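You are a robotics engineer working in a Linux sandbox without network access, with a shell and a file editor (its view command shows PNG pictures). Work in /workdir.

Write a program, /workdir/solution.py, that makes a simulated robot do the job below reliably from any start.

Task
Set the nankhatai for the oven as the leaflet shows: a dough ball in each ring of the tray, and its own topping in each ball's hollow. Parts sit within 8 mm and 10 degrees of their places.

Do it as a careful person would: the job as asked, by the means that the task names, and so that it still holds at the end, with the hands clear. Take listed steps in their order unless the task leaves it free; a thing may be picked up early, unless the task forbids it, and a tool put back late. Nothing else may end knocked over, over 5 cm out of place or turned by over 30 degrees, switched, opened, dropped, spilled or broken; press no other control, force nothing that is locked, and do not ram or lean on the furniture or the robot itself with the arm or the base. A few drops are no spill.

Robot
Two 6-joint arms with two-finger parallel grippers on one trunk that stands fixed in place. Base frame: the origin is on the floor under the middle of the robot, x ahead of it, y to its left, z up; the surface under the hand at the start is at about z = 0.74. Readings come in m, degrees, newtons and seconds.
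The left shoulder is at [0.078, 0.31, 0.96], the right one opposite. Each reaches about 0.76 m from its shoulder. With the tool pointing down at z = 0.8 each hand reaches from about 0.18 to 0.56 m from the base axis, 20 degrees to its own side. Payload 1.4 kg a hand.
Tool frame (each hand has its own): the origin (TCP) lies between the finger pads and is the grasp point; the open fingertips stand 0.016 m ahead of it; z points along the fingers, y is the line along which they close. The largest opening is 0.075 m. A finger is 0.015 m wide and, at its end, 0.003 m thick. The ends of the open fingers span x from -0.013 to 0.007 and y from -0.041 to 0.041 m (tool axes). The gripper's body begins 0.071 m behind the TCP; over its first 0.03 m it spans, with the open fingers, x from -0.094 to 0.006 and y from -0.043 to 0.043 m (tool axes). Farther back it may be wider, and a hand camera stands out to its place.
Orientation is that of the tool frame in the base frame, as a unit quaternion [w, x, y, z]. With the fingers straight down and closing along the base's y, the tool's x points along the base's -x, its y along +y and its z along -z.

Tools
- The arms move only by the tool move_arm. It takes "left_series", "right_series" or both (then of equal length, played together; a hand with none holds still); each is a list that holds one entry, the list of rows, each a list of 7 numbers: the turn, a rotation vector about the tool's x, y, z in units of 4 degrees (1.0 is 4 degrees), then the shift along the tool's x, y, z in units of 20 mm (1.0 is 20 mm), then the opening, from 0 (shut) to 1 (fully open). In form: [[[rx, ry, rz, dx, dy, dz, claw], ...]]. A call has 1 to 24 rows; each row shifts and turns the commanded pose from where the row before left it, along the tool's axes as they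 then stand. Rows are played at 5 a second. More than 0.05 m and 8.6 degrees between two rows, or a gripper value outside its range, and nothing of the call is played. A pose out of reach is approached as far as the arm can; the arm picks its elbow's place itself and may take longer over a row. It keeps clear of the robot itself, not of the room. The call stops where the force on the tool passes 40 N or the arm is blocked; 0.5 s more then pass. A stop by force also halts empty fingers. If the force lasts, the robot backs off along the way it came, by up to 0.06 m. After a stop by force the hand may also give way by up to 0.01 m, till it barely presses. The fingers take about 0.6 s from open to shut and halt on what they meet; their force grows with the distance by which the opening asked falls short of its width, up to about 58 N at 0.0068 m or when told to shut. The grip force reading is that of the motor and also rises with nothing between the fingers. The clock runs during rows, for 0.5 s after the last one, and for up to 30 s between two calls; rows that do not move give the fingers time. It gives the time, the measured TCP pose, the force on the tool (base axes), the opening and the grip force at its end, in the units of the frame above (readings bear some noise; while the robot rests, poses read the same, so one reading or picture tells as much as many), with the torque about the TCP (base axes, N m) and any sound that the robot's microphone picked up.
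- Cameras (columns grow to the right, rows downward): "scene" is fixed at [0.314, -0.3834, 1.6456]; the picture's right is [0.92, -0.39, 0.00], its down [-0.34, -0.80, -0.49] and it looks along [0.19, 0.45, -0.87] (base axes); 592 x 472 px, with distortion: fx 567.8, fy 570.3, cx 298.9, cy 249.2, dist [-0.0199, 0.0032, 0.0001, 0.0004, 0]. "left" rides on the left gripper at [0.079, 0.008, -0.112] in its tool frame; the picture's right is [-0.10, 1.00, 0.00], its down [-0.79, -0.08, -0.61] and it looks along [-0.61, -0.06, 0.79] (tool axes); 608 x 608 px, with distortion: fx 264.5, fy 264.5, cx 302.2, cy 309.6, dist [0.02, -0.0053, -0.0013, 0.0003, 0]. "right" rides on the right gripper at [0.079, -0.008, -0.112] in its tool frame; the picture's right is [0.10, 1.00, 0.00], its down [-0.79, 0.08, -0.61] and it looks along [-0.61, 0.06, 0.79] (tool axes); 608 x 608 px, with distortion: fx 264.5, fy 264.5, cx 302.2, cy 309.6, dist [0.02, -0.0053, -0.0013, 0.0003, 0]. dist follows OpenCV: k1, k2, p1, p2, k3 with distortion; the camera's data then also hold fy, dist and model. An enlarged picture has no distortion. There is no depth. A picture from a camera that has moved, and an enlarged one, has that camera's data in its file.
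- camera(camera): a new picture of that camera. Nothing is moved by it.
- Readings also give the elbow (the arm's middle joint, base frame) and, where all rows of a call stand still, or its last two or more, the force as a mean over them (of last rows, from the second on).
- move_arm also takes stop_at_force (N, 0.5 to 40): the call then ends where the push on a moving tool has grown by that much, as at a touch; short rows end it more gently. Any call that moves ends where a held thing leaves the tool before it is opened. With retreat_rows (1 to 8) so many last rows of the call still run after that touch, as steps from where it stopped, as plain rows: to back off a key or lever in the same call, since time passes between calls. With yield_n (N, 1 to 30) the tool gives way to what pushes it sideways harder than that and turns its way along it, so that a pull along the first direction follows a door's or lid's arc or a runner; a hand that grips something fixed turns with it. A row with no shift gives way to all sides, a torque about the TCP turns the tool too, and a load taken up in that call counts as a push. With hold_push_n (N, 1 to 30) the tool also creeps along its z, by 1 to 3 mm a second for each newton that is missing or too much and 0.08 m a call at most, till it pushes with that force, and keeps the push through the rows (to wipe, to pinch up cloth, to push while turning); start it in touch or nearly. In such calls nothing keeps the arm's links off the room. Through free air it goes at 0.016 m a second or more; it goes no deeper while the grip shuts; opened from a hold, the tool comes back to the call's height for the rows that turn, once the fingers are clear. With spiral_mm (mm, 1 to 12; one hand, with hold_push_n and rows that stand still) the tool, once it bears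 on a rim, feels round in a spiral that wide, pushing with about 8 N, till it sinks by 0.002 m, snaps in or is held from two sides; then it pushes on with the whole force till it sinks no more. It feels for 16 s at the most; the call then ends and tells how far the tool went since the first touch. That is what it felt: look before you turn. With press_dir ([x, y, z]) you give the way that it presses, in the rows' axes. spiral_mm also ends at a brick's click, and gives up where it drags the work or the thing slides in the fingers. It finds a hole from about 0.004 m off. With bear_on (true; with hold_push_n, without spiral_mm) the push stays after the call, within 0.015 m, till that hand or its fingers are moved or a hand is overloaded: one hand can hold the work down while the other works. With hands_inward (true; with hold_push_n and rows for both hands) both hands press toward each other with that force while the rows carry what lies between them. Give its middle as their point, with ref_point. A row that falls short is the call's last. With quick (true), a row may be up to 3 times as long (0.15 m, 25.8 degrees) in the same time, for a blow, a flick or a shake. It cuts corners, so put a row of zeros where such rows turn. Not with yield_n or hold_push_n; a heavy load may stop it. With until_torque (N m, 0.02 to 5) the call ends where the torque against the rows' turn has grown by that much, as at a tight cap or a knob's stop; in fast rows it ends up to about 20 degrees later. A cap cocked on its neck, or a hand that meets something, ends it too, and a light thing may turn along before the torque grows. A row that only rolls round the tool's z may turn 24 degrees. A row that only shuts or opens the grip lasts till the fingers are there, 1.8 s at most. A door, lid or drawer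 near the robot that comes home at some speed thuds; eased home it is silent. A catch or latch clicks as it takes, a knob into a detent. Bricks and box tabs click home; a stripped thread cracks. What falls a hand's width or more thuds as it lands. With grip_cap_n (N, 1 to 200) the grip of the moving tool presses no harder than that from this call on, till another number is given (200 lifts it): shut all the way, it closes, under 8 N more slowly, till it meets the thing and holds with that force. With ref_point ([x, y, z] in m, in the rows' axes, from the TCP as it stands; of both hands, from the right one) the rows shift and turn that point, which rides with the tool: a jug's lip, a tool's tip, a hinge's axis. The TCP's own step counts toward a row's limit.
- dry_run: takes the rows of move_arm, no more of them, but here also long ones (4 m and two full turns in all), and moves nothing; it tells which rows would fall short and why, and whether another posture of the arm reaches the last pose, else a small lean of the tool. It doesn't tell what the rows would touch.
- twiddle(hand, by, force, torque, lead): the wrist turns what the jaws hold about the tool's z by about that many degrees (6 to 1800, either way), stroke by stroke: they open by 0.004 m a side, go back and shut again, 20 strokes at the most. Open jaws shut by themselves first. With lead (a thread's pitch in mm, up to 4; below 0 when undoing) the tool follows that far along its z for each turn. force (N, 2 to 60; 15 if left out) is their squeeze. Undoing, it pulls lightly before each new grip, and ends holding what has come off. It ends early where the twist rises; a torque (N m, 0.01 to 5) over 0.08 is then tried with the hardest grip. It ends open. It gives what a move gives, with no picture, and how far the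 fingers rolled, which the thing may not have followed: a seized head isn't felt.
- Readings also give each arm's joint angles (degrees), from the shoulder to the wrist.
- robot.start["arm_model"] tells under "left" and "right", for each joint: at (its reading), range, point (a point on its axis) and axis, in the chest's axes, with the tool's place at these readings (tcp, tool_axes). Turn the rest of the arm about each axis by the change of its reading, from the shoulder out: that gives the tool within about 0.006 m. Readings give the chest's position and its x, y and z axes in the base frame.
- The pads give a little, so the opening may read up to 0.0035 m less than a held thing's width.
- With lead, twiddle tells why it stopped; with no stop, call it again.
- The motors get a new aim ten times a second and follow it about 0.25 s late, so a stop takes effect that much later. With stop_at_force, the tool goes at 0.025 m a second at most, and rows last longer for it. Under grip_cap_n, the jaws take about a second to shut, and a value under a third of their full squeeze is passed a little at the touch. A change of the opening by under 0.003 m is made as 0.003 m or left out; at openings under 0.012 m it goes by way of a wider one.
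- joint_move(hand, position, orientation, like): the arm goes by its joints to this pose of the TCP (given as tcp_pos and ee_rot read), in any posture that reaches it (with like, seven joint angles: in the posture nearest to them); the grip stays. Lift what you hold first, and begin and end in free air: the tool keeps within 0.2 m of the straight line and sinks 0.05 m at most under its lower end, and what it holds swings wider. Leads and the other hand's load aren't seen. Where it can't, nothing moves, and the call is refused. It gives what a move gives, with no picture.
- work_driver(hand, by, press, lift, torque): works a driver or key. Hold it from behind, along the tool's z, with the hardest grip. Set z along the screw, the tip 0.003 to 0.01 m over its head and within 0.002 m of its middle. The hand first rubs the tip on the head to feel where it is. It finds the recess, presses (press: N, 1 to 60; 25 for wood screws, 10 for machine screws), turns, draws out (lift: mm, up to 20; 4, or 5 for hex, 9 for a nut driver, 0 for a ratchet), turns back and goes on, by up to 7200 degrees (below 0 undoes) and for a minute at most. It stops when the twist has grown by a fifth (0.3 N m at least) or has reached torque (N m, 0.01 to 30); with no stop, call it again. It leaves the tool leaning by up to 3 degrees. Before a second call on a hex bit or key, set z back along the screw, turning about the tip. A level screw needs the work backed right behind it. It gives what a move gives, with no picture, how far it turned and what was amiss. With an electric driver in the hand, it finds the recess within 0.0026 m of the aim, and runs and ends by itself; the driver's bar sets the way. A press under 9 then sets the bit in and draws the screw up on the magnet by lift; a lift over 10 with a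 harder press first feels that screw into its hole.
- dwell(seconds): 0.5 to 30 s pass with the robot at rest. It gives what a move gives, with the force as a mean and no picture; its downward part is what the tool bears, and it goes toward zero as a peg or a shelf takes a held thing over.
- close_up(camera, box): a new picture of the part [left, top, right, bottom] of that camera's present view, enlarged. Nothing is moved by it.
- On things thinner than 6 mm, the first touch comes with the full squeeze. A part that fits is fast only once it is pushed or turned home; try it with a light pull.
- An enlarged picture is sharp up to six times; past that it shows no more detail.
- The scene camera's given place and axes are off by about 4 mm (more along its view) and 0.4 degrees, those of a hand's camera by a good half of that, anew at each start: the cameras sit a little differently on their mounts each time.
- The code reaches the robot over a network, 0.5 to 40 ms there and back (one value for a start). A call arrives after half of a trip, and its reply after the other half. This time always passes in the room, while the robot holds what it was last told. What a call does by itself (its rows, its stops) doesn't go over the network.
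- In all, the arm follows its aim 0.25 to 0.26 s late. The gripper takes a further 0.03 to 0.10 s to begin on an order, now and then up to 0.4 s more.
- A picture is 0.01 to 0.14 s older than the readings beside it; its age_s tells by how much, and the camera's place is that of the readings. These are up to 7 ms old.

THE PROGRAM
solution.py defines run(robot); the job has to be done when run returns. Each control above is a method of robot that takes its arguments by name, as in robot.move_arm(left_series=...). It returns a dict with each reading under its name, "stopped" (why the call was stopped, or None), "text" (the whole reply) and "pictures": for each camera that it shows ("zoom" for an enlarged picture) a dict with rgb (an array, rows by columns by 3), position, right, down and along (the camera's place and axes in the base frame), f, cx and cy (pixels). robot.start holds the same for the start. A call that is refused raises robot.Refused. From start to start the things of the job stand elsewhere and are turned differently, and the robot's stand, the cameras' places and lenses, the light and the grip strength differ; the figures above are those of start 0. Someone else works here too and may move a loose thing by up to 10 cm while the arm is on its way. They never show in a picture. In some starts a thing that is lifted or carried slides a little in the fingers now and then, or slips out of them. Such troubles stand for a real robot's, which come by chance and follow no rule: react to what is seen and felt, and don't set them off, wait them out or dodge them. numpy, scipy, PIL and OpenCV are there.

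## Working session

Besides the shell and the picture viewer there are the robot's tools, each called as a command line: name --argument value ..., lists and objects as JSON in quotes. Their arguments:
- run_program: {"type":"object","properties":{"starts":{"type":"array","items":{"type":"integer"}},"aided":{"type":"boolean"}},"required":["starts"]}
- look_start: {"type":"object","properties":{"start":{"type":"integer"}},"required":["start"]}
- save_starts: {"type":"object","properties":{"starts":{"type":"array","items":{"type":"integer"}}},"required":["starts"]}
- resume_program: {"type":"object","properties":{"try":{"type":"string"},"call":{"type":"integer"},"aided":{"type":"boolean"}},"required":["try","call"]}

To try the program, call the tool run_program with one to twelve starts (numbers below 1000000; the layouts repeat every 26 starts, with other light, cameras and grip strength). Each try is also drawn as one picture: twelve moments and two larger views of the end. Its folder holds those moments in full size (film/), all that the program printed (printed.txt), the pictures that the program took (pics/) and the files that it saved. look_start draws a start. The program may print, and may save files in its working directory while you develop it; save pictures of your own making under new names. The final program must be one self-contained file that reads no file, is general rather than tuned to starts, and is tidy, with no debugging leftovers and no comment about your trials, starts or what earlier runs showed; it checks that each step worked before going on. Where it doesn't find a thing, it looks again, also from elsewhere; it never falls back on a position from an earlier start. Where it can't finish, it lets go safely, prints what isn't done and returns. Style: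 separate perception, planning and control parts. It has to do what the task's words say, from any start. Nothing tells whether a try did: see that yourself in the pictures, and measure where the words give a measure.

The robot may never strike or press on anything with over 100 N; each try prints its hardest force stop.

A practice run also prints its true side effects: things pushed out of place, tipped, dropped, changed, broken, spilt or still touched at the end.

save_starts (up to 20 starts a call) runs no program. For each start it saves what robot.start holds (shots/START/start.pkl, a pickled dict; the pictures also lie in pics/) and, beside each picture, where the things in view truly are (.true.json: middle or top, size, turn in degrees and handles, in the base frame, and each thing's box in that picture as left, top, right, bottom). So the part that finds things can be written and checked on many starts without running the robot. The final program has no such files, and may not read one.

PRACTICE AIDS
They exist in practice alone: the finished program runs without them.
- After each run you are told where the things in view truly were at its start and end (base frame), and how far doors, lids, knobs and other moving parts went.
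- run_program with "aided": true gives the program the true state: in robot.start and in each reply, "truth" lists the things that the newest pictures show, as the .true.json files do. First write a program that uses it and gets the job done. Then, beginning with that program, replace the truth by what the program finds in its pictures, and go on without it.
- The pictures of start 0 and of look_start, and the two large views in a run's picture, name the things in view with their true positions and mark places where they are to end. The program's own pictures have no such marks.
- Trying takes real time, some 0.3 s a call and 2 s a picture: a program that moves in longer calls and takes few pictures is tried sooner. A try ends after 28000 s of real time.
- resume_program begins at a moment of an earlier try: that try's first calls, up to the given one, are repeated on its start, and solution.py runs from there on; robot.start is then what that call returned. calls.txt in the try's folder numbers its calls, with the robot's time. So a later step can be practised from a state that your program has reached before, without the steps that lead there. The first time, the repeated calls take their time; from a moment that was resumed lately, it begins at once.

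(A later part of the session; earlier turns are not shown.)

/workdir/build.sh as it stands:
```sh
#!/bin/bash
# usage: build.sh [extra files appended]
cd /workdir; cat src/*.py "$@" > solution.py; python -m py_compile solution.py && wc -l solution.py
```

```bash
cd /workdir; cat src/h_job.py
```

```text
# ======================================================================================
# The job
# ======================================================================================

RESTS = {"left": frame(hand_rotation(35 * DEG, 0), [0.25, 0.45, 0.88]),
         "right": frame(hand_rotation(-5 * DEG, 0), [0.28, -0.32, 0.88])}
SURVEY_LINES = np.array([0.37, 0.21, 0.0, -0.2, -0.34, -0.48])      # to the left of the tray's middle
CALIBRATION_VIEWS = 10
MOST_TRIES = 24         # moves of one part before the next step is begun without it
MOST_TIME = 7200        # seconds after which no further move is begun
SHORT_MOVE = 0.1        # over which a part is carried low, without a look from above
CLEAR_LEAD = 10         # of a fit that leaves no doubt about how a part lies
# What a part's pose in the fingers may be off by, along and about the tool's axes.
JUST_TAKEN = (MM * np.array([0.3, 1.5, 0.3]), DEG * np.array([2, 1, 2]))
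UNCHANGED = (0.2 * MM, 0.3 * DEG)
SLID = (MM * np.array([4, 0.3, 4]), DEG * np.array([1, 20, 1]))


class Unfinished(Exception):
    """The job cannot go on."""


class TrayMoved(Exception):
    """The tray is no longer where it was measured."""


class Scout:
    """Moves the cameras about to find out where things are. One arm is out at a time; the other rests."""

    def __init__(self, robot):
        self.robot = robot
        self.rng = np.random.default_rng(0)
        self.arms = {side: Arm(robot, side) for side in RESTS}
        self.out = set(RESTS)
        self.unknown_terrain = Terrain(CLUTTER_Z + 5 * MM)
        self.world = None

    def terrain(self):
        return self.world.terrain() if self.world else self.unknown_terrain

    def park(self, keep=None):
        for side in sorted(self.out - {keep}):
            if self.arms[side].travel(RESTS[side], self.terrain(), OPEN):
                self.out.discard(side)

    def arm(self, side):
        self.park(keep=side)
        self.out.add(side)
        return self.arms[side]

    def arm_near(self, point):
        ways = {side: length(point - arm.model.foot) - 0.08 * (side in self.out) for side, arm in self.arms.items()}
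        return self.arm(min(ways, key=ways.get))

    def look_over(self, arm, centre, radius, terrain):
        """Takes the camera to where it looks down on a patch of the table, if there is such a place."""
        loaded = len(arm.load) > 0
        opening = arm.opening if loaded else OPEN
        pose = plan_overview(arm.model, arm.joints, centre, radius, terrain, self.rng, opening, arm.load)
        if pose is not None:
            arm.travel(pose, terrain, None if loaded else OPEN)

    def locate_tray(self):
        """The tray's pose, from the scene camera or from a hand; the hands see it better once they are calibrated."""
        for side in ("left", "right", "left", "right", None) if self.world else (None, None, "left", "right"):
            if side:
                middle = self.world.tray[:3, 3] if self.world else np.array([0.52, 0.13, LINER_Z])
                self.look_over(self.arm(side), middle, 0.22, self.unknown_terrain)
                picture = self.arms[side].picture()
            else:
                self.park()
                picture = Picture(self.robot.camera(camera="scene")["pictures"]["scene"])
            tray = find_tray(picture)
            if tray is not None:
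                return tray
        raise Unfinished("the tray was not found")

    def calibrate(self, arm, tray):
        """Measures an arm's errors and its camera's colour cast on the rings of the tray. Whether that worked."""
        model = arm.model = ArmModel(arm.side)
        tints = []
        for _ in range(2 * CALIBRATION_VIEWS):
            pose = plan_calibration_view(model, arm.joints, tray, self.unknown_terrain, self.rng)
            if pose is None:
                continue
            arm.travel(pose, self.unknown_terrain, OPEN)
            picture = arm.picture()
            sighting = sight_camera(picture, tray)
            if sighting:
                model.learn(arm.joints, arm.play, *sighting)
                picture.pose, centres = sighting[0], apply(tray, RINGS)
                seen = in_sight(model.mount, apply(inverse(arm.pose), centres))
                tints += list(tint(picture.sample(centres[None])[0, seen]))
            if len(model.sightings) == CALIBRATION_VIEWS:
                arm.cast = np.median(tints, 0)
                break
        sound = len(model.sightings) == CALIBRATION_VIEWS and model.is_sound()
        if not sound:
            arm.model = ArmModel(arm.side)
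        return sound

    def prepare(self):
        """Calibrates both arms on a tray that stays where it is meanwhile, and surveys the table."""
        tray = self.locate_tray()
        for _ in range(5):
            sound = all(self.calibrate(self.arm(side), tray) for side in self.arms)
            before, tray = tray, self.locate_tray()
            if sound and is_same_tray(tray, before):
                return self.survey(before)
        raise Unfinished("the arms could not be calibrated on the tray")

    def survey(self, tray, wide=False):
        """Looks over the tray and the boards beside it, or over all the table in reach, and maps what is there."""
        across = np.arange(0.66, -0.45, -0.13) if wide else np.maximum(tray[1, 3] + SURVEY_LINES, -0.42)
        ahead = np.array([0.3, 0.45, 0.6]) + self.rng.uniform(-0.03, 0.03) if wide else np.array([0.4, 0.61])
        views = []
        for number, y in enumerate(across):
            for x in ahead[::(-1) ** number]:
                centre = np.array([x, y, BOARD_Z])
                arm = self.arm_near(centre)
                self.look_over(arm, centre, 0.12, self.unknown_terrain)
                views.append(arm.view())
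        world = self.world or World()
        world.arrange(tray, *map_table(views, tray))
        world.mirages.clear()
        world.observe(*views)
        self.world = world

    def glance(self, arm):
        """Takes in what a camera sees from where it is."""
        view = arm.view()
        if has_moved(view.picture, self.world.tray):
            raise TrayMoved
        self.world.observe(view)

    def follow_tray(self):
        """Measures the tray anew. If it has moved, so may everything on it and next to it."""
        tray = self.locate_tray()
        if not is_same_tray(tray, self.world.tray):
            self.world.parts.clear()
            self.survey(tray)

    def look_closely(self, arm, part, earlier=()):
        """Takes the camera to where it sees a part well, from another side than the earlier ones. Whether it did."""
        pose = plan_close_look(arm.model, arm.joints, part, earlier, self.world, self.rng)
        return pose is not None and arm.travel(pose, self.terrain(), OPEN)

    def outline(self, arm, part, centre):
        """What can be trusted of the outline of a part that is expected at this place, or None."""
        outline = arm.outline(part.kind, centre)
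        return outline and self.world.trim(outline, part)

    def inspect(self, part):
        """Measures a part from close by and from several sides. One that is not there is forgotten."""
        arm, outlines, ways, fit = self.arm_near(part.centre), [], [], None
        part.exact = False
        for _ in range(5):
            if not self.look_closely(arm, part, ways):
                continue
            ways.append(unit(arm.camera_pose[:3, 3] - part.centre))
            outline = self.outline(arm, part, part.centre)
            if len(ways) == 1 or outline is None:
                self.glance(arm)
                if part not in self.world.parts:
                    return
            if outline is None:
                if len(ways) > 1 and not outlines:
                    break
                continue
            outlines.append(outline)
            if len(outlines) > 1:
                trial = fit_part(part.shape, outlines[-3:], part.pose)
                if trial.matches and not self.world.floats(part, trial.pose):
                    fit, eye = trial, outline.eye
                    if fit.lead > CLEAR_LEAD:
                        break
        if fit:
            self.world.record(part, fit.pose, eye)
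        else:
            self.world.parts.remove(part)
            self.world.mirages.append(part)

    def remeasure(self, arm, part):
        """Where a measured part shows from the camera's present place; None if it is not as it was."""
        outline = self.outline(arm, part, part.centre)
        pose = outline and refit_part(part.shape, outline, part.pose, pose_doubt(1.5 * MM, 1.5 * DEG))
        if pose is None or lies_differently(part.shape, pose, part.pose) > 6 * DEG:
            return None
        return frame(part.pose[:3, :3], pose[:3, 3]) if length(pose[:3, 3] - part.centre) < 3.5 * MM else None

    def review(self):
        """Looks once more at every part on the tray, and measures anew whatever has changed."""
        for ring in range(len(RINGS)):
            centre = apply(self.world.tray, RINGS[ring])
            parts = [part for part in self.world.parts if length((part.centre - centre)[:2]) < RING_RADIUS]
            if parts:
                arm = self.arm_near(centre)
                self.look_closely(arm, max(parts, key=lambda part: part.centre[2]))
                self.glance(arm)
                for part in [part for part in parts if not part.exact or self.remeasure(arm, part) is None]:
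                    if part in self.world.parts:
                        self.inspect(part)


class Transfer:
    """Carries out one move of a part, and checks each stage of it."""

    def __init__(self, scout, part, move):
        self.scout, self.world, self.part, self.move = scout, scout.world, part, move
        self.arm = scout.arm(move.side)
        self.source = None      # while the fingers are shut on the part: the tool's pose at which it was taken

    def run(self):
        """Whether the part was taken and set down. In any case the hand ends empty and clear of the table."""
        try:
            return self.take() and self.deliver()
        finally:
            self.back_out()

    def take(self):
        """Shuts the fingers on the part, if that is still as it was measured."""
        arm, part, grasp, terrain = self.arm, self.part, self.move.grasp, self.world.terrain()
        hover = hover_over(part.pose @ grasp.holds, terrain, hand_points(grasp.openings))
        seen = self.scout.remeasure(arm, part) if arm.travel(hover, terrain, grasp.openings) else None
        part.exact = False
        bound = (1.5 if part.shape is BALL else 0.8) * MM
        if seen is None or not arm.settle(seen @ grasp.holds, max(bound, MM), bound, 1.2 * MM):
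            return False
        if not self.pinch():
            return False
        self.source = arm.pose
        self.world.parts.remove(part)
        line = self.source[:3, 1]
        self.hold(shifted(seen, line * (line @ (self.source[:3, 3] - seen[:3, 3]))))
        self.measure_hold(JUST_TAKEN)
        return True

    def pinch(self):
        """Shuts the fingers just so far that they bear on the part. Whether they do; dough is too soft to tell."""
        arm, part, grasp = self.arm, self.part, self.move.grasp
        squeeze = part.shape.squeeze * (1 - 0.4 * grasp.holds[2, 1] ** 2)       # flat faces give less
        for tighter in MM * np.arange(3) + MM * (part.shape is BALL and part.failures > 1):
            arm.set_opening(grasp.widths - squeeze - tighter)
            if part.shape is BALL or arm.grip_force > (0.5 if part.shape is CHERRY else 1.2):
                return True
            arm.set_opening(grasp.openings)
        return False

    def hold(self, pose):
        self.move = replace(self.move, grasp=replace(self.move.grasp, holds=inverse(pose) @ self.arm.pose))
        self.arm.load = apply(inverse(self.move.grasp.holds), self.part.shape.dots)

    def held_pose(self):
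        return self.arm.pose @ inverse(self.move.grasp.holds)

    def measure_hold(self, spreads=UNCHANGED):
        """Whether the part is in the fingers. Measures how it sits there: nearly as expected, or else slid."""
        arm, part, expected = self.arm, self.part, self.held_pose()
        outline = self.scout.outline(arm, part, expected[:3, 3])
        if outline and part.shape is not CHERRY:    # between the fingers its rim is too faint to be measured
            blurred = self.world.blends_in(part.kind, expected[:3, 3], outline.eye)
            for trial in [spreads] if blurred else [spreads, SLID]:
                pose = refit_part(part.shape, outline, expected, pose_doubt(*trial, arm.pose[:3, :3]))
                if pose is not None:
                    self.hold(pose)
                    return True
        return arm.grip_force > 1.5 or bool(outline and outline.offset(expected[:3, 3]) < part.shape.radius / 2 + MM)

    def deliver(self):
        """Carries the part to its setting, sees that both are as expected, and lets go."""
        arm, world = self.arm, self.world
        for _ in range(4):
            arm.rise(world.terrain())
            if length(self.move.release[:3, 3] - arm.pose[:3, 3]) > SHORT_MOVE:
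                self.scout.look_over(arm, self.move.setting[:3, 3], 0.06, world.terrain())
                if not self.check():
                    return False
            terrain = world.terrain()
            arm.travel(hover_over(self.move.release, terrain, hand_points(arm.opening, arm.load)), terrain)
            if not self.check():
                return False
            off = difference(arm.pose, self.move.release)
            if length(off[:2]) < 15 * MM and length(off[3:]) < 15 * DEG and self.set_down():
                return True
        return False

    def check(self):
        """Looks at the table and the fingers and adapts the move to both. Whether it can go on."""
        self.scout.glance(self.arm)
        move = self.measure_hold() and adapt_move(self.arm.model, self.world, self.part, self.move, self.scout.rng)
        self.move = move or self.move
        return bool(move)

    def set_down(self):
        """Lowers the part the last of the way and lets go, if it gets to its setting."""
        sideways = 3 * MM if self.move.ring is None else 1.5 * MM if self.part.shape is BALL else MM
        arrived = self.arm.settle(self.move.release, sideways, 1.2 * MM, DROP)
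        if arrived:
            self.let_go(self.held_pose())
        return arrived

    def let_go(self, pose):
        """Opens the fingers; the part is expected at this pose."""
        self.part.pose = pose
        self.world.parts.append(self.part)
        self.source, self.arm.load = None, NO_LOAD
        self.arm.set_opening(max(self.arm.opening, self.move.grasp.widths) + 2 * RELEASE_GAP)

    def back_out(self):
        """Puts a part that is still held back where it was, and lifts the open hand."""
        arm, terrain = self.arm, self.world.terrain()
        if self.source is not None:
            arm.rise(terrain)
            held = self.measure_hold()
            arm.travel(hover_over(self.source, terrain, hand_points(arm.opening, arm.load)), terrain)
            if held and self.measure_hold():
                arm.settle(shifted(self.source, DROP * UP), 1.5 * MM, 1.2 * MM, DROP)
            self.let_go(self.part.pose)
        arm.rise(self.world.terrain())


class Twist(Transfer):
    """Turns a ball just clear of the liner, so that the nut on it stays put."""

    def deliver(self):
        self.move.release = shifted(self.move.setting @ self.move.grasp.holds, DROP * UP)
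        return any(self.set_down() for _ in range(3))


class Job:
    def __init__(self, robot):
        self.scout = Scout(robot)

    @property
    def world(self):
        return self.scout.world

    def run(self):
        """Goes through the leaflet's steps and looks at the result; again if something is then missing."""
        self.scout.prepare()
        for _ in range(3):
            for _ in range(12):
                try:
                    for kind in ROWS:
                        self.fill_row(kind)
                    self.scout.review()
                    break
                except TrayMoved:
                    self.scout.follow_tray()
            if not self.missing():
                return

    def missing(self):
        """How many parts of each kind are not in their places."""
        parts = self.world.parts if self.world else []
        placed = Counter(part.kind for part in parts if self.world.ring_of(part) is not None)
        return Counter(dict.fromkeys(ROWS, 3)) - placed

    def fill_row(self, kind):
        """Does one step of the leaflet."""
        world, searches = self.world, 0
        for part in world.parts:
            part.tries = 0
        for _ in range(6 * MOST_TRIES):
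            if max(arm.clock for arm in self.scout.arms.values()) > MOST_TIME:
                raise Unfinished("the job takes too long")
            places = world.open_places(kind)
            loose = [part for part in world.parts
                     if part.kind == kind and part.tries < MOST_TRIES and world.ring_of(part) is None]
            if not places or (not loose and searches == 2):
                return
            if not loose:
                self.scout.survey(world.tray, wide=searches > 0)
                searches += 1
                continue
            part = min(loose, key=lambda part: (part.tries // 5, not part.exact, -min(part.score, 0.9), part.centre[0]))
            if part.exact:
                self.advance(part, places)
            else:
                self.scout.inspect(part)

    def advance(self, part, places):
        """Takes a part one move nearer to one of these places, or clears the way for that."""
        world, part.tries = self.world, part.tries + 1
        for rider in world.riders(part):    # it goes along, and is found again afterwards
            world.parts.remove(rider)
        blockers = {ring: world.crowding(part, place[:3, 3], 4 * MM) for ring, place in places.items()}
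        free = {ring: place for ring, place in places.items() if not blockers[ring]}
        if not free:
            return self.clear_away(blockers[min(blockers)][0])
        move, ball = self.plan(plan_move, part, free), world.carrier(part)
        if ball and not part.shape.is_round and (move is None or move.ring is None or move.grasp.risks > 0.6):
            angle = wanted_twist(world.tray, ball, part)
            twist = self.plan(plan_twist, ball, part, angle) if angle else None
            if twist:
                return self.twist(ball, part, twist)
        move, neighbours = self.or_freeing(move, part), world.crowding(part, part.centre, 40 * MM)
        if move is None and neighbours and part.tries % 3 != 1:
            return self.clear_away(neighbours[part.tries // 3 % len(neighbours)])
        return self.transfer(part, move)

    def or_freeing(self, move, part):
        """A planned move, or one that only frees the part if its grasp is doubtful and that one's is better."""
        doubt = move.grasp.risks + 0.3 * part.failures if move else np.inf
        freeing = self.plan(plan_freeing, part) if doubt > 0.9 else None
        return freeing if freeing and freeing.grasp.risks + STEP_RISK < doubt else move

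    def plan(self, planner, *arguments):
        return planner([arm.model for arm in self.scout.arms.values()], self.world, *arguments, self.scout.rng)

    def transfer(self, part, move):
        """Makes a move, if there is one, and looks where the part then is."""
        part.failures = 0 if move and Transfer(self.scout, part, move).run() else part.failures + 1
        if part.failures in (2, 5):     # a board may have been pushed
            self.scout.survey(self.world.tray)
        if part in self.world.parts:
            self.scout.inspect(part)

    def twist(self, ball, nut, move):
        nut.exact = False
        Twist(self.scout, ball, move).run()
        for part in (ball, nut):
            if part in self.world.parts:
                self.scout.inspect(part)

    def clear_away(self, part):
        """Sets a part that is in the way down on a free spot, once it has been seen from close by."""
        if part.exact:
            self.transfer(part, self.or_freeing(self.plan(plan_move, part, {}), part))
        else:
            self.scout.inspect(part)


def run(robot):
    job = Job(robot)
    try:
        job.run()
    except (Unfinished, robot.Refused) as reason:
        print(f"stopped early: {reason}")
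    job.scout.park()
    missing = ", ".join(f"{count} {kind}" for kind, count in job.missing().items())
    print(f"not in place: {missing}" if missing else "all parts are in place")
```

```bash
cd /workdir; ./build.sh; cat src/a_base.py src/b_shapes.py; cat dev/trace.py; cat dev/exp_cap.py
```

```text
2223 solution.py
"""Sets nankhatai for the oven: a dough ball in each ring of the tray, then a topping in each hollow.

Parts, in order: geometry and known shapes, arm model, perception, planning, control, the job.
Lengths are in metres and angles in radians; poses are 4 x 4 matrices in the base frame.
"""
from collections import Counter
from contextlib import suppress
from dataclasses import dataclass, replace
from functools import cache

import cv2
import numpy as np
from scipy.linalg import block_diag
from scipy.optimize import least_squares
from scipy.spatial import cKDTree
from scipy.spatial.transform import Rotation

MM = 0.001
DEG = np.pi / 180
UP = np.array([0.0, 0.0, 1.0])


# ======================================================================================
# Geometry
# ======================================================================================

def turn(axis, angle):
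    """Rotation matrices about one coordinate axis."""
    i, j = [(1, 2), (2, 0), (0, 1)][axis]
    matrix = np.zeros(np.shape(angle) + (3, 3))
    matrix[..., axis, axis] = 1
    matrix[..., i, i] = matrix[..., j, j] = np.cos(angle)
    matrix[..., j, i] = np.sin(angle)
    matrix[..., i, j] = -np.sin(angle)
    return matrix


def spin(vector):
    """Rotation matrices of rotation vectors."""
    vector = np.array(vector, float)
    return Rotation.from_rotvec(vector.reshape(-1, 3)).as_matrix().reshape(vector.shape + (3,))


def rotation_between(start, end):
    """Rotation vectors (base axes) that turn the poses `start` into the poses `end`."""
    relative = end[..., :3, :3] @ np.swapaxes(start[..., :3, :3], -1, -2)
    return Rotation.from_matrix(relative.reshape(-1, 3, 3)).as_rotvec().reshape(relative.shape[:-1])


def frame(rotation=np.eye(3), position=(0.0, 0.0, 0.0)):
    pose = np.zeros(np.broadcast_shapes(np.shape(rotation)[:-2], np.shape(position)[:-1]) + (4, 4))
    pose[..., :3, :3], pose[..., :3, 3], pose[..., 3, 3] = rotation, position, 1
    return pose


def inverse(pose):
    back = np.swapaxes(pose[..., :3, :3], -1, -2)
    return frame(back, -(back @ pose[..., :3, 3:])[..., 0])


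def apply(pose, points):
    """Points of a pose's frame in the outer frame: many points for each pose, or one point."""
    points = np.asarray(points, float)
    if points.ndim == 1:
        return pose[..., :3, :3] @ points + pose[..., :3, 3]
    offset = pose[:3, 3] if pose.ndim == 2 else pose[..., None, :3, 3]
    return points @ np.swapaxes(pose[..., :3, :3], -1, -2) + offset


def shifted(pose, offset):
    return frame(pose[..., :3, :3], pose[..., :3, 3] + offset)


def nudged(pose, change):
    """The pose shifted by change[:3] and turned about its own origin by change[3:], in base axes."""
    return frame(spin(change[3:]) @ pose[:3, :3], pose[:3, 3] + change[:3])


def difference(start, end):
    """The six numbers by which `nudged` takes `start` to `end`."""
    return np.concatenate([end[..., :3, 3] - start[..., :3, 3], rotation_between(start, end)], -1)


def length(vectors):
    return np.linalg.norm(vectors, axis=-1)


def unit(vectors):
    return vectors / np.maximum(length(vectors), 1e-12)[..., None]


def heading(angle):
    return np.stack([np.cos(angle), np.sin(angle), np.zeros_like(angle)], -1)


def bearing(vector):
    return np.arctan2(vector[..., 1], vector[..., 0])


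def wrap(angle, period=2 * np.pi):
    return (angle + period / 2) % period - period / 2


def tilt(pose):
    return np.arccos(np.clip(pose[..., 2, 2], -1, 1))


def at_height(eye, point, z):
    """Where the ray from an eye through a point is at this height."""
    return eye + (point - eye) * (z - eye[2]) / (point[2] - eye[2])


def combinations(*values):
    """Every combination of the given values, as one flat array for each argument."""
    return [grid.ravel() for grid in np.meshgrid(*values, indexing="ij")]


def hand_rotation(yaw, pitch, roll=0.0):
    """Fingers down, leaning toward the heading `yaw` by `pitch`; `roll` slopes the closing line."""
    return turn(2, yaw) @ turn(0, roll) @ turn(1, -np.asarray(pitch)) @ np.diag([-1.0, 1.0, -1.0])


# ======================================================================================
# Known shapes, and what the leaflet asks for
# ======================================================================================

TABLE_Z, LINER_Z, BOARD_Z, RIM_Z, CLUTTER_Z = 0.740, 0.744, 0.748, 0.753, 0.785
TRAY_SIZE, LINER_SIZE = np.array([0.29, 0.24]), np.array([0.2644, 0.2152])
RING_RADIUS = 0.0249
# Ring centres in the tray's frame, far row first; x runs along the rows, to the right.
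RINGS = np.array([[0.08505 * column, 0.06805 * row, 0.0] for row in (1, 0, -1) for column in (-1, 0, 1)])
# The leaflet's steps: what goes into which row. Nuts lie along the row, narrow end to the right.
ROWS = {"cardamom": 0, "rose": 1, "cocoa": 2, "almond": 0, "cherry": 1, "pistachio": 2}
MOST_SHIFT, MOST_TURN = 8 * MM, 10 * DEG


@dataclass(eq=False)
class Shape:
    """A part as a stack of level rings round its middle, right way up; x points to a nut's narrow end."""

    rings: np.ndarray           # ring, corner, coordinate
    is_round: bool
    grip_axes: list             # lines along which it can be pinched: direction, angle it may be off by, risk
    squeeze: float              # by how much the fingers fall short of its width to hold it without a dent
    softness: float = 1e-4      # by what share a grip may change its width

    def __post_init__(self):
        self.corners = self.rings.reshape(-1, 3)
        self.radius = length(self.corners).max()
        self.height = np.ptp(self.corners[:, 2])
        levels, areas = self.rings.mean(1), self.rings[..., :2].var(1).sum(1)
        self.centre_of_mass = np.average(levels, 0, areas * np.convolve(np.diff(levels[:, 2]), [1, 1]))
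        closed = np.concatenate([self.rings[:1] * [0, 0, 1], self.rings, self.rings[-1:] * [0, 0, 1]])
        closed = np.concatenate([closed, closed[:, :1]], 1)
        self.skin = cv2.resize(closed, (20 * int(self.radius / MM), 24 * len(closed))).reshape(-1, 3)
        self.dots = np.vstack([self.corners, self.skin[::len(self.skin) // 200 | 1]])


def turned_rings(profile, corners):
    spokes = heading(np.linspace(0, 2 * np.pi, corners, endpoint=False))
    return MM * np.array([radius * spokes + z * UP for radius, z in profile])


def nut_rings(size, taper):
    x, y, _ = heading(np.linspace(0, 2 * np.pi, 20, endpoint=False)).T
    y = y * (1 - taper * x)
    levels = [(0.54, -1), (0.868, -0.69), (1, -0.19), (0.932, 0.4), (0.652, 0.836), (0.24, 1)]
    return MM * np.array(size) / 2 * [np.column_stack([s * x, s * y / y.max(), z + 0 * x]) for s, z in levels]


def nut_axes(lengthwise_risk):
    return [(axis, 8 * DEG, risk) for axis, risk in zip(np.eye(3), (lengthwise_risk, 0.0, 0.0))]


ALL_ROUND = [(axis, 4 * DEG, 0.0) for axis in heading(np.linspace(0, np.pi, 24, endpoint=False))]
ROUND_THE_WAIST = [(axis, 4 * DEG, 0.15) for axis in turn(0, DEG * np.array([22, 45, 68, 112, 135, 158])) @ UP]
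BALL = Shape(turned_rings([(17, -8.5), (19.7, -6.7), (20.7, -2.65), (20.3, 2.35), (18.5, 6.4), (15.9, 8.5),
                           (12.5, 5.5)], 48), True, ALL_ROUND, 3.3 * MM, 0.035)
HOLLOW_FLOOR = 5.5 * MM * UP
CHERRY = Shape(turned_rings([(6.9, -7), (9, -3.95), (9, 1.05), (6.35, 5.55), (2.25, 7)], 24),
               True, ALL_ROUND + 4 * [(UP, 4 * DEG, 0.0)], 0.9 * MM)
# The cherry's two sharp edges: radius, height, and how steeply the faces on either side of it look up.
CHERRY_CREASES = [(6.9 * MM, -7 * MM, -90 * DEG, -35 * DEG), (6.35 * MM, 5.55 * MM, 30 * DEG, 71 * DEG)]
ALMOND = Shape(nut_rings((23.4, 13.85, 8.9), 0.28), False, nut_axes(0.15), 1.5 * MM)
PISTACHIO = Shape(nut_rings((20.2, 11.45, 10.0), 0.105), False, 4 * nut_axes(0.6) + ROUND_THE_WAIST, 1.3 * MM)
SHAPES = {"cardamom": BALL, "rose": BALL, "cocoa": BALL, "almond": ALMOND, "cherry": CHERRY, "pistachio": PISTACHIO}

# Each material's colours, as a stretch of (log red/green, log green/blue) counted from the liner's.
TINTS = {"liner": [(-0.01, -0.02), (0.03, 0.04)], "wood": [(0.04, -0.02), (0.15, 0.18)],
         "grey": [(-0.14, -0.27), (-0.04, -0.11)], "blue": [(-0.47, -0.55), (-0.32, -0.47)],
         "cardamom": [(-0.10, 0.05), (0.03, 0.30)], "rose": [(0.17, -0.30), (0.36, -0.29)],
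         "cocoa": [(0.13, -0.11), (0.30, 0.12)], "almond": [(0.29, 0.12), (0.39, 0.40)],
         "cherry": [(0.60, -0.20), (1.60, -0.33)], "pistachio": [(-0.17, 0.36), (-0.27, 0.75)]}
BROWNS = {"almond", "cocoa"}    # their colours overlap, so size tells them apart


def same_colour(name):
    return BROWNS if name in BROWNS else {name}


# ---- development tracing (never part of the final file)
import pickle, time, traceback
np.set_printoptions(precision=1, suppress=True, linewidth=220, floatmode='fixed', sign=' ')
LOG = dict(outl=[], views=[], cal={}, snaps=[])
CAP = [4800]
class Tap:
    def __init__(s, robot): s.r = robot; s.start = robot.start; s.Refused = robot.Refused; s.last = robot.start; s.n = 0; s.truth = []; s.pic = None; s.clock = 0; s.k = 0; s.t0 = time.time()
    def __getattr__(s, n):
        def f(**k):
            if time.time() - s.t0 > CAP[0]: raise TimeoutError('dev cap')
            s.last = getattr(s.r, n)(**k); s.n += 1; s.clock = s.last.get('clock', s.clock)
            if n in ('move_arm', 'joint_move'): s.mv = s.last
            if n in ('camera', 'close_up'): s.truth = s.last.get('truth') or []; s.pic = list(s.last['pictures'].values())[0]; s.k += 1
            if s.last.get('stopped'): P('slip stop' if 'left the tool' in s.last['stopped'] else 'STOPPED ' + s.last['stopped'][:120])
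            for line in s.last.get('text', '').split('\n'):
                if 'sound' in line.lower() or 'thud' in line.lower(): P('SOUND', line)
            return s.last
        return f
TAP = None
OUT = open('trace.txt', 'w')
def P(*a): print(f'[{TAP.n} {TAP.clock:.0f}s]', *a, flush=True, file=OUT)
def desc(T): return 'y%.0f p%.0f r%.0f' % (wrap(bearing(T[:3, 1]) - np.pi / 2) / DEG, np.arctan2(-T[2, 0], -T[2, 2]) / DEG, np.arcsin(T[2, 1]) / DEG)
def pdesc(T): return '%s t%.0f yaw%.0f' % (T[:3, 3] * 1000, tilt(T) / DEG, bearing(T[:3, 0]) / DEG)
OFF = [np.eye(4)]
def vs_truth(kind, pose):
    m = [t for t in TAP.truth if kind in t['name']]
    if not m: return ''
    pose = OFF[0] @ pose
    t = min(m, key=lambda t: length(pose[:3, 3] - t['centre']))
    return '| err %s true t%d dyaw %.0f' % ((pose[:3, 3] - t['centre']) * 1000, t['tilt'], 0 if SHAPES[kind].is_round else wrap(bearing(pose[:3, 0]) - t['yaw'] * DEG) / DEG)
def hook(owner, name):
    old = getattr(owner, name) if isinstance(owner, type) else owner[name]
    def deco(f):
        def new(*a, **k): return f(old, *a, **k)
        if isinstance(owner, type): setattr(owner, name, staticmethod(new) if isinstance(owner.__dict__[name], staticmethod) else new)
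        else: owner[name] = new
    return deco
G = globals()
def meta(p): return {k: v for k, v in p.items() if k != 'rgb'}
def dump(): pickle.dump(LOG, open('log.pkl', 'wb'))
@hook(Scout, 'locate_tray')
def _(old, s):
    T = old(s); tt = [t for t in TAP.truth if 'tray' in t['name']]
    if tt: OFF[0] = tray_pose(*tt[0]['centre'][:2], tt[0]['yaw'] * DEG) @ inverse(T)
    P('tray', pdesc(T)); LOG['off'] = OFF[0]; return T
@hook(ArmModel, 'learn')
def _(old, m, joints, play, camera, cov):
    tip = inverse(m.mount)[:3, 3]; m.errs = getattr(m, 'errs', []) + [length(apply(m.camera_pose(joints, play), tip) - apply(camera, tip)) * 1000]
    old(m, joints, play, camera, cov)
@hook(Scout, 'calibrate')
def _(old, s, arm, tray):
    ok = old(s, arm, tray); P('calibrated', ok, arm.side, np.array(getattr(arm.model, 'errs', [])), 'cast', arm.cast is not None and arm.cast * 100)
    LOG['cal'][arm.side] = dict(err=arm.model._errors, cast=arm.cast, sight=arm.model.sightings); return ok
@hook(Scout, 'survey')
def _(old, s, tray, wide=False):
    old(s, tray, wide); w = s.world
    P('survey', wide, [np.round(b[1] * 1000).tolist() for b in w.boards], ' '.join('%s(%.0f,%.0f)%.2f' % (p.kind[:4], *p.centre[:2] * 1000, p.score) for p in w.parts))
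    LOG['table'] = (w.tray, w.boards, np.packbits(w.clutter))
@hook(Arm, 'view')
def _(old, a):
    v = old(a); LOG['views'].append(dict(n=TAP.n, k=TAP.k, side=a.side, pose=v.picture.pose, opening=a.opening, load=a.load, meta=meta(TAP.pic))); return v
@hook(World, 'observe')
def _(old, w, *views):
    before = list(w.parts); old(w, *views)
    d = lambda p: '%s(%.0f,%.0f,%.0f)%.2f' % (p.kind[:4], *p.centre * 1000, p.score)
    gone, new = [d(p) for p in before if p not in w.parts], [d(p) for p in w.parts if p not in before]
    if before and (gone or new): P('  observe: gone', gone, 'new', new)
@hook(Arm, 'outline')
def _(old, arm, kind, centre):
    o = old(arm, kind, centre)
    LOG['outl'].append(dict(n=TAP.n, k=TAP.k, side=arm.side, kind=kind, guess=centre.copy(), pose=arm.camera_pose, tool=arm.pose, opening=arm.opening, held=len(arm.load) > 0, meta=meta(TAP.pic), truth=TAP.truth, ok=o is not None))
    if o is None: P('   no outline', kind, centre * 1000)
    return o
FITS = []
@hook(G, 'fit_part')
def _(old, shape, outlines, guess):
    f = old(shape, outlines, guess); FITS.append('%s%.0f' % ('' if f.matches else 'BAD', min(f.lead, 99)))
    LOG['outl'][-1].setdefault('fits', []).append(dict(guess=guess, pose=f.pose, matches=f.matches, count=len(outlines))); return f
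@hook(G, 'refit_part')
def _(old, shape, outline, guess, doubt):
    T = old(shape, outline, guess, doubt); FITS.append('BAD' if T is None else 'ok')
    LOG['outl'][-1].setdefault('fits', []).append(dict(guess=guess, doubt=doubt, pose=guess if T is None else T, matches=T is not None, count=1)); return T
def fits():
    s = ','.join(FITS); FITS.clear(); return s
@hook(Scout, 'inspect')
def _(old, s, part):
    old(s, part)
    if part in s.world.parts:
        pl = s.world.places(part.kind); near = min(pl.values(), key=lambda T: length(T[:3, 3] - part.centre), default=None)
        extra = '' if near is None or length(near[:3, 3] - part.centre) > 0.02 else 'PLACE off %s turn %.1f ring %s' % ((part.centre - near[:3, 3]) * 1000, lies_differently(part.shape, part.pose, near) / DEG, s.world.ring_of(part))
        P('inspect', part.kind, pdesc(part.pose), fits(), vs_truth(part.kind, part.pose), extra)
    else: P('inspect', part.kind, part.centre * 1000, 'MIRAGE' if part in s.world.mirages else 'GONE', fits(), vs_truth(part.kind, part.pose))
@hook(Scout, 'remeasure')
def _(old, s, arm, part):
    T = old(s, arm, part); P('  remeasure', part.kind, 'CHANGED' if T is None else (T[:3, 3] - part.centre) * 1000, fits(), vs_truth(part.kind, part.pose if T is None else T)); return T
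@hook(G, 'plan_move')
def _(old, models, world, part, places, rng):
    LOG['snaps'].append(dict(n=TAP.n, part=world.parts.index(part), parts=[dict(vars(p)) for p in world.parts])); dump()
    t0 = time.process_time(); mv = old(models, world, part, places, rng)
    if mv is None: P('PLAN NONE', part.kind)
    else: P('PLAN', part.kind, mv.side, 'w%.1f gap%.1f' % (mv.grasp.widths * 1000, (mv.grasp.openings - mv.grasp.widths) * 500), desc(part.pose @ mv.grasp.holds), 'r%.2f' % mv.grasp.risks, '-> ring', mv.ring, pdesc(mv.setting), desc(mv.release), 'drop %.1f' % (1000 * (mv.release - mv.setting @ mv.grasp.holds)[2, 3]), 'risk %.2f' % mv.risk, '%.1fs' % (time.process_time() - t0))
    return mv
@hook(G, 'plan_freeing')
def _(old, models, world, part, rng):
    mv = old(models, world, part, rng)
    P('FREEING', mv and (mv.side, 'w%.1f' % (mv.grasp.widths * 1000), desc(part.pose @ mv.grasp.holds), 'r%.2f' % mv.grasp.risks, pdesc(mv.setting), 'risk %.2f' % mv.risk)); return mv
@hook(Arm, '_send')
def _(old, a, aims):
    j0 = a.joints; stop = old(a, aims)
    if stop == SHORT: P('STOPPED fell short', [l[-110:] for l in TAP.mv['text'].split('\n') if SHORT in l], a.side, 'from', j0 / DEG, 'at', a.joints / DEG, 'aims', aims[-1] / DEG)
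    elif stop and SLIP not in stop: P('   where', a.side, apply(a.pose, FINGERTIP) * 1000, desc(a.pose), 'from', j0 / DEG, 'at', a.joints / DEG, 'to', aims[-1] / DEG, 'F', TAP.mv[a.side + '_wrist_force'])
    return stop
@hook(Arm, '_anchor')
def _(old, a):
    j0, p0 = a.joints, a.pose; old(a); P('  anchor', 'FAILED' if a.adrift else '', (a.joints - j0) / DEG, (a.pose - p0)[:3, 3] * 1000, 'droop', a.droop / DEG)
@hook(Arm, 'settle')
def _(old, a, goal, *b):
    n = TAP.n; ok = old(a, goal, *b)
    P('  settle', ok, 'calls', TAP.n - n, 'miss', (apply(a.pose, FINGERTIP) - apply(goal, FINGERTIP)) * 1000, 'rot', rotation_between(goal, a.pose) / DEG, 'elbow %.0f' % (a.joints[2] / DEG), 'F', TAP.mv[a.side + '_wrist_force']); return ok
@hook(Arm, 'set_opening')
def _(old, a, w):
    n, c = TAP.n, TAP.clock; old(a, w); P('  opening %.1f -> %.1f' % (w * 1000, a.opening * 1000), 'calls', TAP.n - n, '%.1fs' % (TAP.clock - c), 'grip', TAP.mv[a.side + '_grip_force'])
@hook(Transfer, 'measure_hold')
def _(old, t, *spread):
    before = t.held_pose(); r = old(t, *spread); d = difference(before, t.held_pose())
    P('  hold' if r else '  hold LOST', d[:3] * 1000, d[3:] / DEG, fits(), 'w%.1f/%.1fN' % (t.arm.opening * 1000, TAP.mv[t.arm.side + '_grip_force']), 't%.0f' % (tilt(t.held_pose()) / DEG), vs_truth(t.part.kind, t.held_pose())); return r
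@hook(G, 'adapt_move')
def _(old, model, world, part, move, rng):
    new = old(model, world, part, move, rng)
    if not new or new.ring != move.ring or length(new.setting[:3, 3] - move.setting[:3, 3]) > 0.01: P('  ADAPT', move.ring, '->', new and (new.ring, pdesc(new.setting)))
    return new
@hook(G, 'plan_twist')
def _(old, models, world, ball, nut, angle, rng):
    mv = old(models, world, ball, nut, angle, rng); P('TWIST %.0f' % (angle / DEG), mv and (mv.side, desc(ball.pose @ mv.grasp.holds), desc(mv.release), 'risk %.2f' % mv.risk)); return mv
@hook(Job, 'clear_away')
def _(old, j, part): P('CLEAR', part.kind, part.centre * 1000, part.exact); return old(j, part)
@hook(Scout, 'review')
def _(old, s): P('REVIEW'); return old(s)
@hook(G, 'has_moved')
def _(old, pic, tray):
    r = old(pic, tray)
    if r: d = difference(tray, find_tray(pic, tray, 2.5)); P('TRAY MOVED', d[:2] * 1000, d[5] / DEG)
    return r
@hook(Transfer, 'run')
def _(old, t):
    ok = old(t)
    if not ok: P('TRANSFER FAILED')
    return ok
_run = run
def run(robot):
    global TAP
    TAP = Tap(robot); t0 = time.time()
    try: _run(TAP)
    except TimeoutError: print('dev cap')
    except Exception: print(traceback.format_exc()[-900:])
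    P('real %.0fs cpu %.0fs' % (time.time() - t0, time.process_time())); dump()

def call(arm, w, **k):
    c = TAP.clock; r = arm.robot.move_arm(**{arm.side + '_series': [[[0, 0, 0, 0, 0, 0, float(w / 75)]]]}, **k); arm._read(r); arm.claw = w / 75
    if r['stopped']: arm.aim, arm.adrift = arm.joints, True
    return '%.1f/%.1fN/%.1fs%s' % (arm.opening * 1000, arm.grip_force, TAP.clock - c, '!' if r['stopped'] else '')
def _run(robot):
    sc = Scout(robot); sc.prepare(); w = sc.world; rng = np.random.default_rng(1); n = 0
    for kind in ('pistachio', 'almond'):
        for part in sorted([p for p in w.parts if p.kind == kind and p.score > 0.8], key=lambda p: -p.score)[:3 if kind == 'pistachio' else 1]:
            sc.inspect(part)
            if part not in w.parts: continue
            best = None; n += 1; lengthwise = n == 3
            for arm in sc.arms.values():
                g = within_reach(arm.model, propose_grasps(part.shape, part.pose, w.terrain(part), sc.rng), part.pose)
                if len(g): g = g[(g.widths > 0.016) == lengthwise]
                if len(g) and (best is None or g.risks.min() < best[1].risks): best = arm, g[g.risks.argmin()]
            if best is None: continue
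            arm, grasp = sc.arm(best[0].side), best[1]; terrain = w.terrain()
            arm.travel(hover_over(part.pose @ grasp.holds, terrain, hand_points(grasp.openings)), terrain, grasp.openings)
            seen = sc.remeasure(arm, part)
            if seen is None or not arm.settle(seen @ grasp.holds, MM, 0.8 * MM, 1.2 * MM): arm.rise(terrain); continue
            W = float(grasp.widths * 1000); P('EXP', kind, '%.1f' % W, pdesc(part.pose), 'risk %.2f' % grasp.risks)
            def trial(width, cap):
                a = call(arm, width, grip_cap_n=cap); call(arm, W + rng.uniform(7, 16)); return a
            for cap in (2, 3, 4):
                P('G shut cap', cap, *[trial(0, cap) for _ in range(5)])
            for cap in (3, 4):
                xs = np.round(rng.uniform(0.3, 3, 14), 1); P('G pos cap', cap, *['%.1f:' % x + trial(W - x, cap) for x in np.sort(xs)], 'check', trial(0, 3))
            if kind == 'pistachio':
                for cap in (6, 8, 10, 13, 16, 20): P('G dent cap', cap, trial(0, cap), 'check', trial(0, 3), trial(0, 3))
            call(arm, W + 12, grip_cap_n=200)
            arm.rise(terrain)
    sc.park()
```

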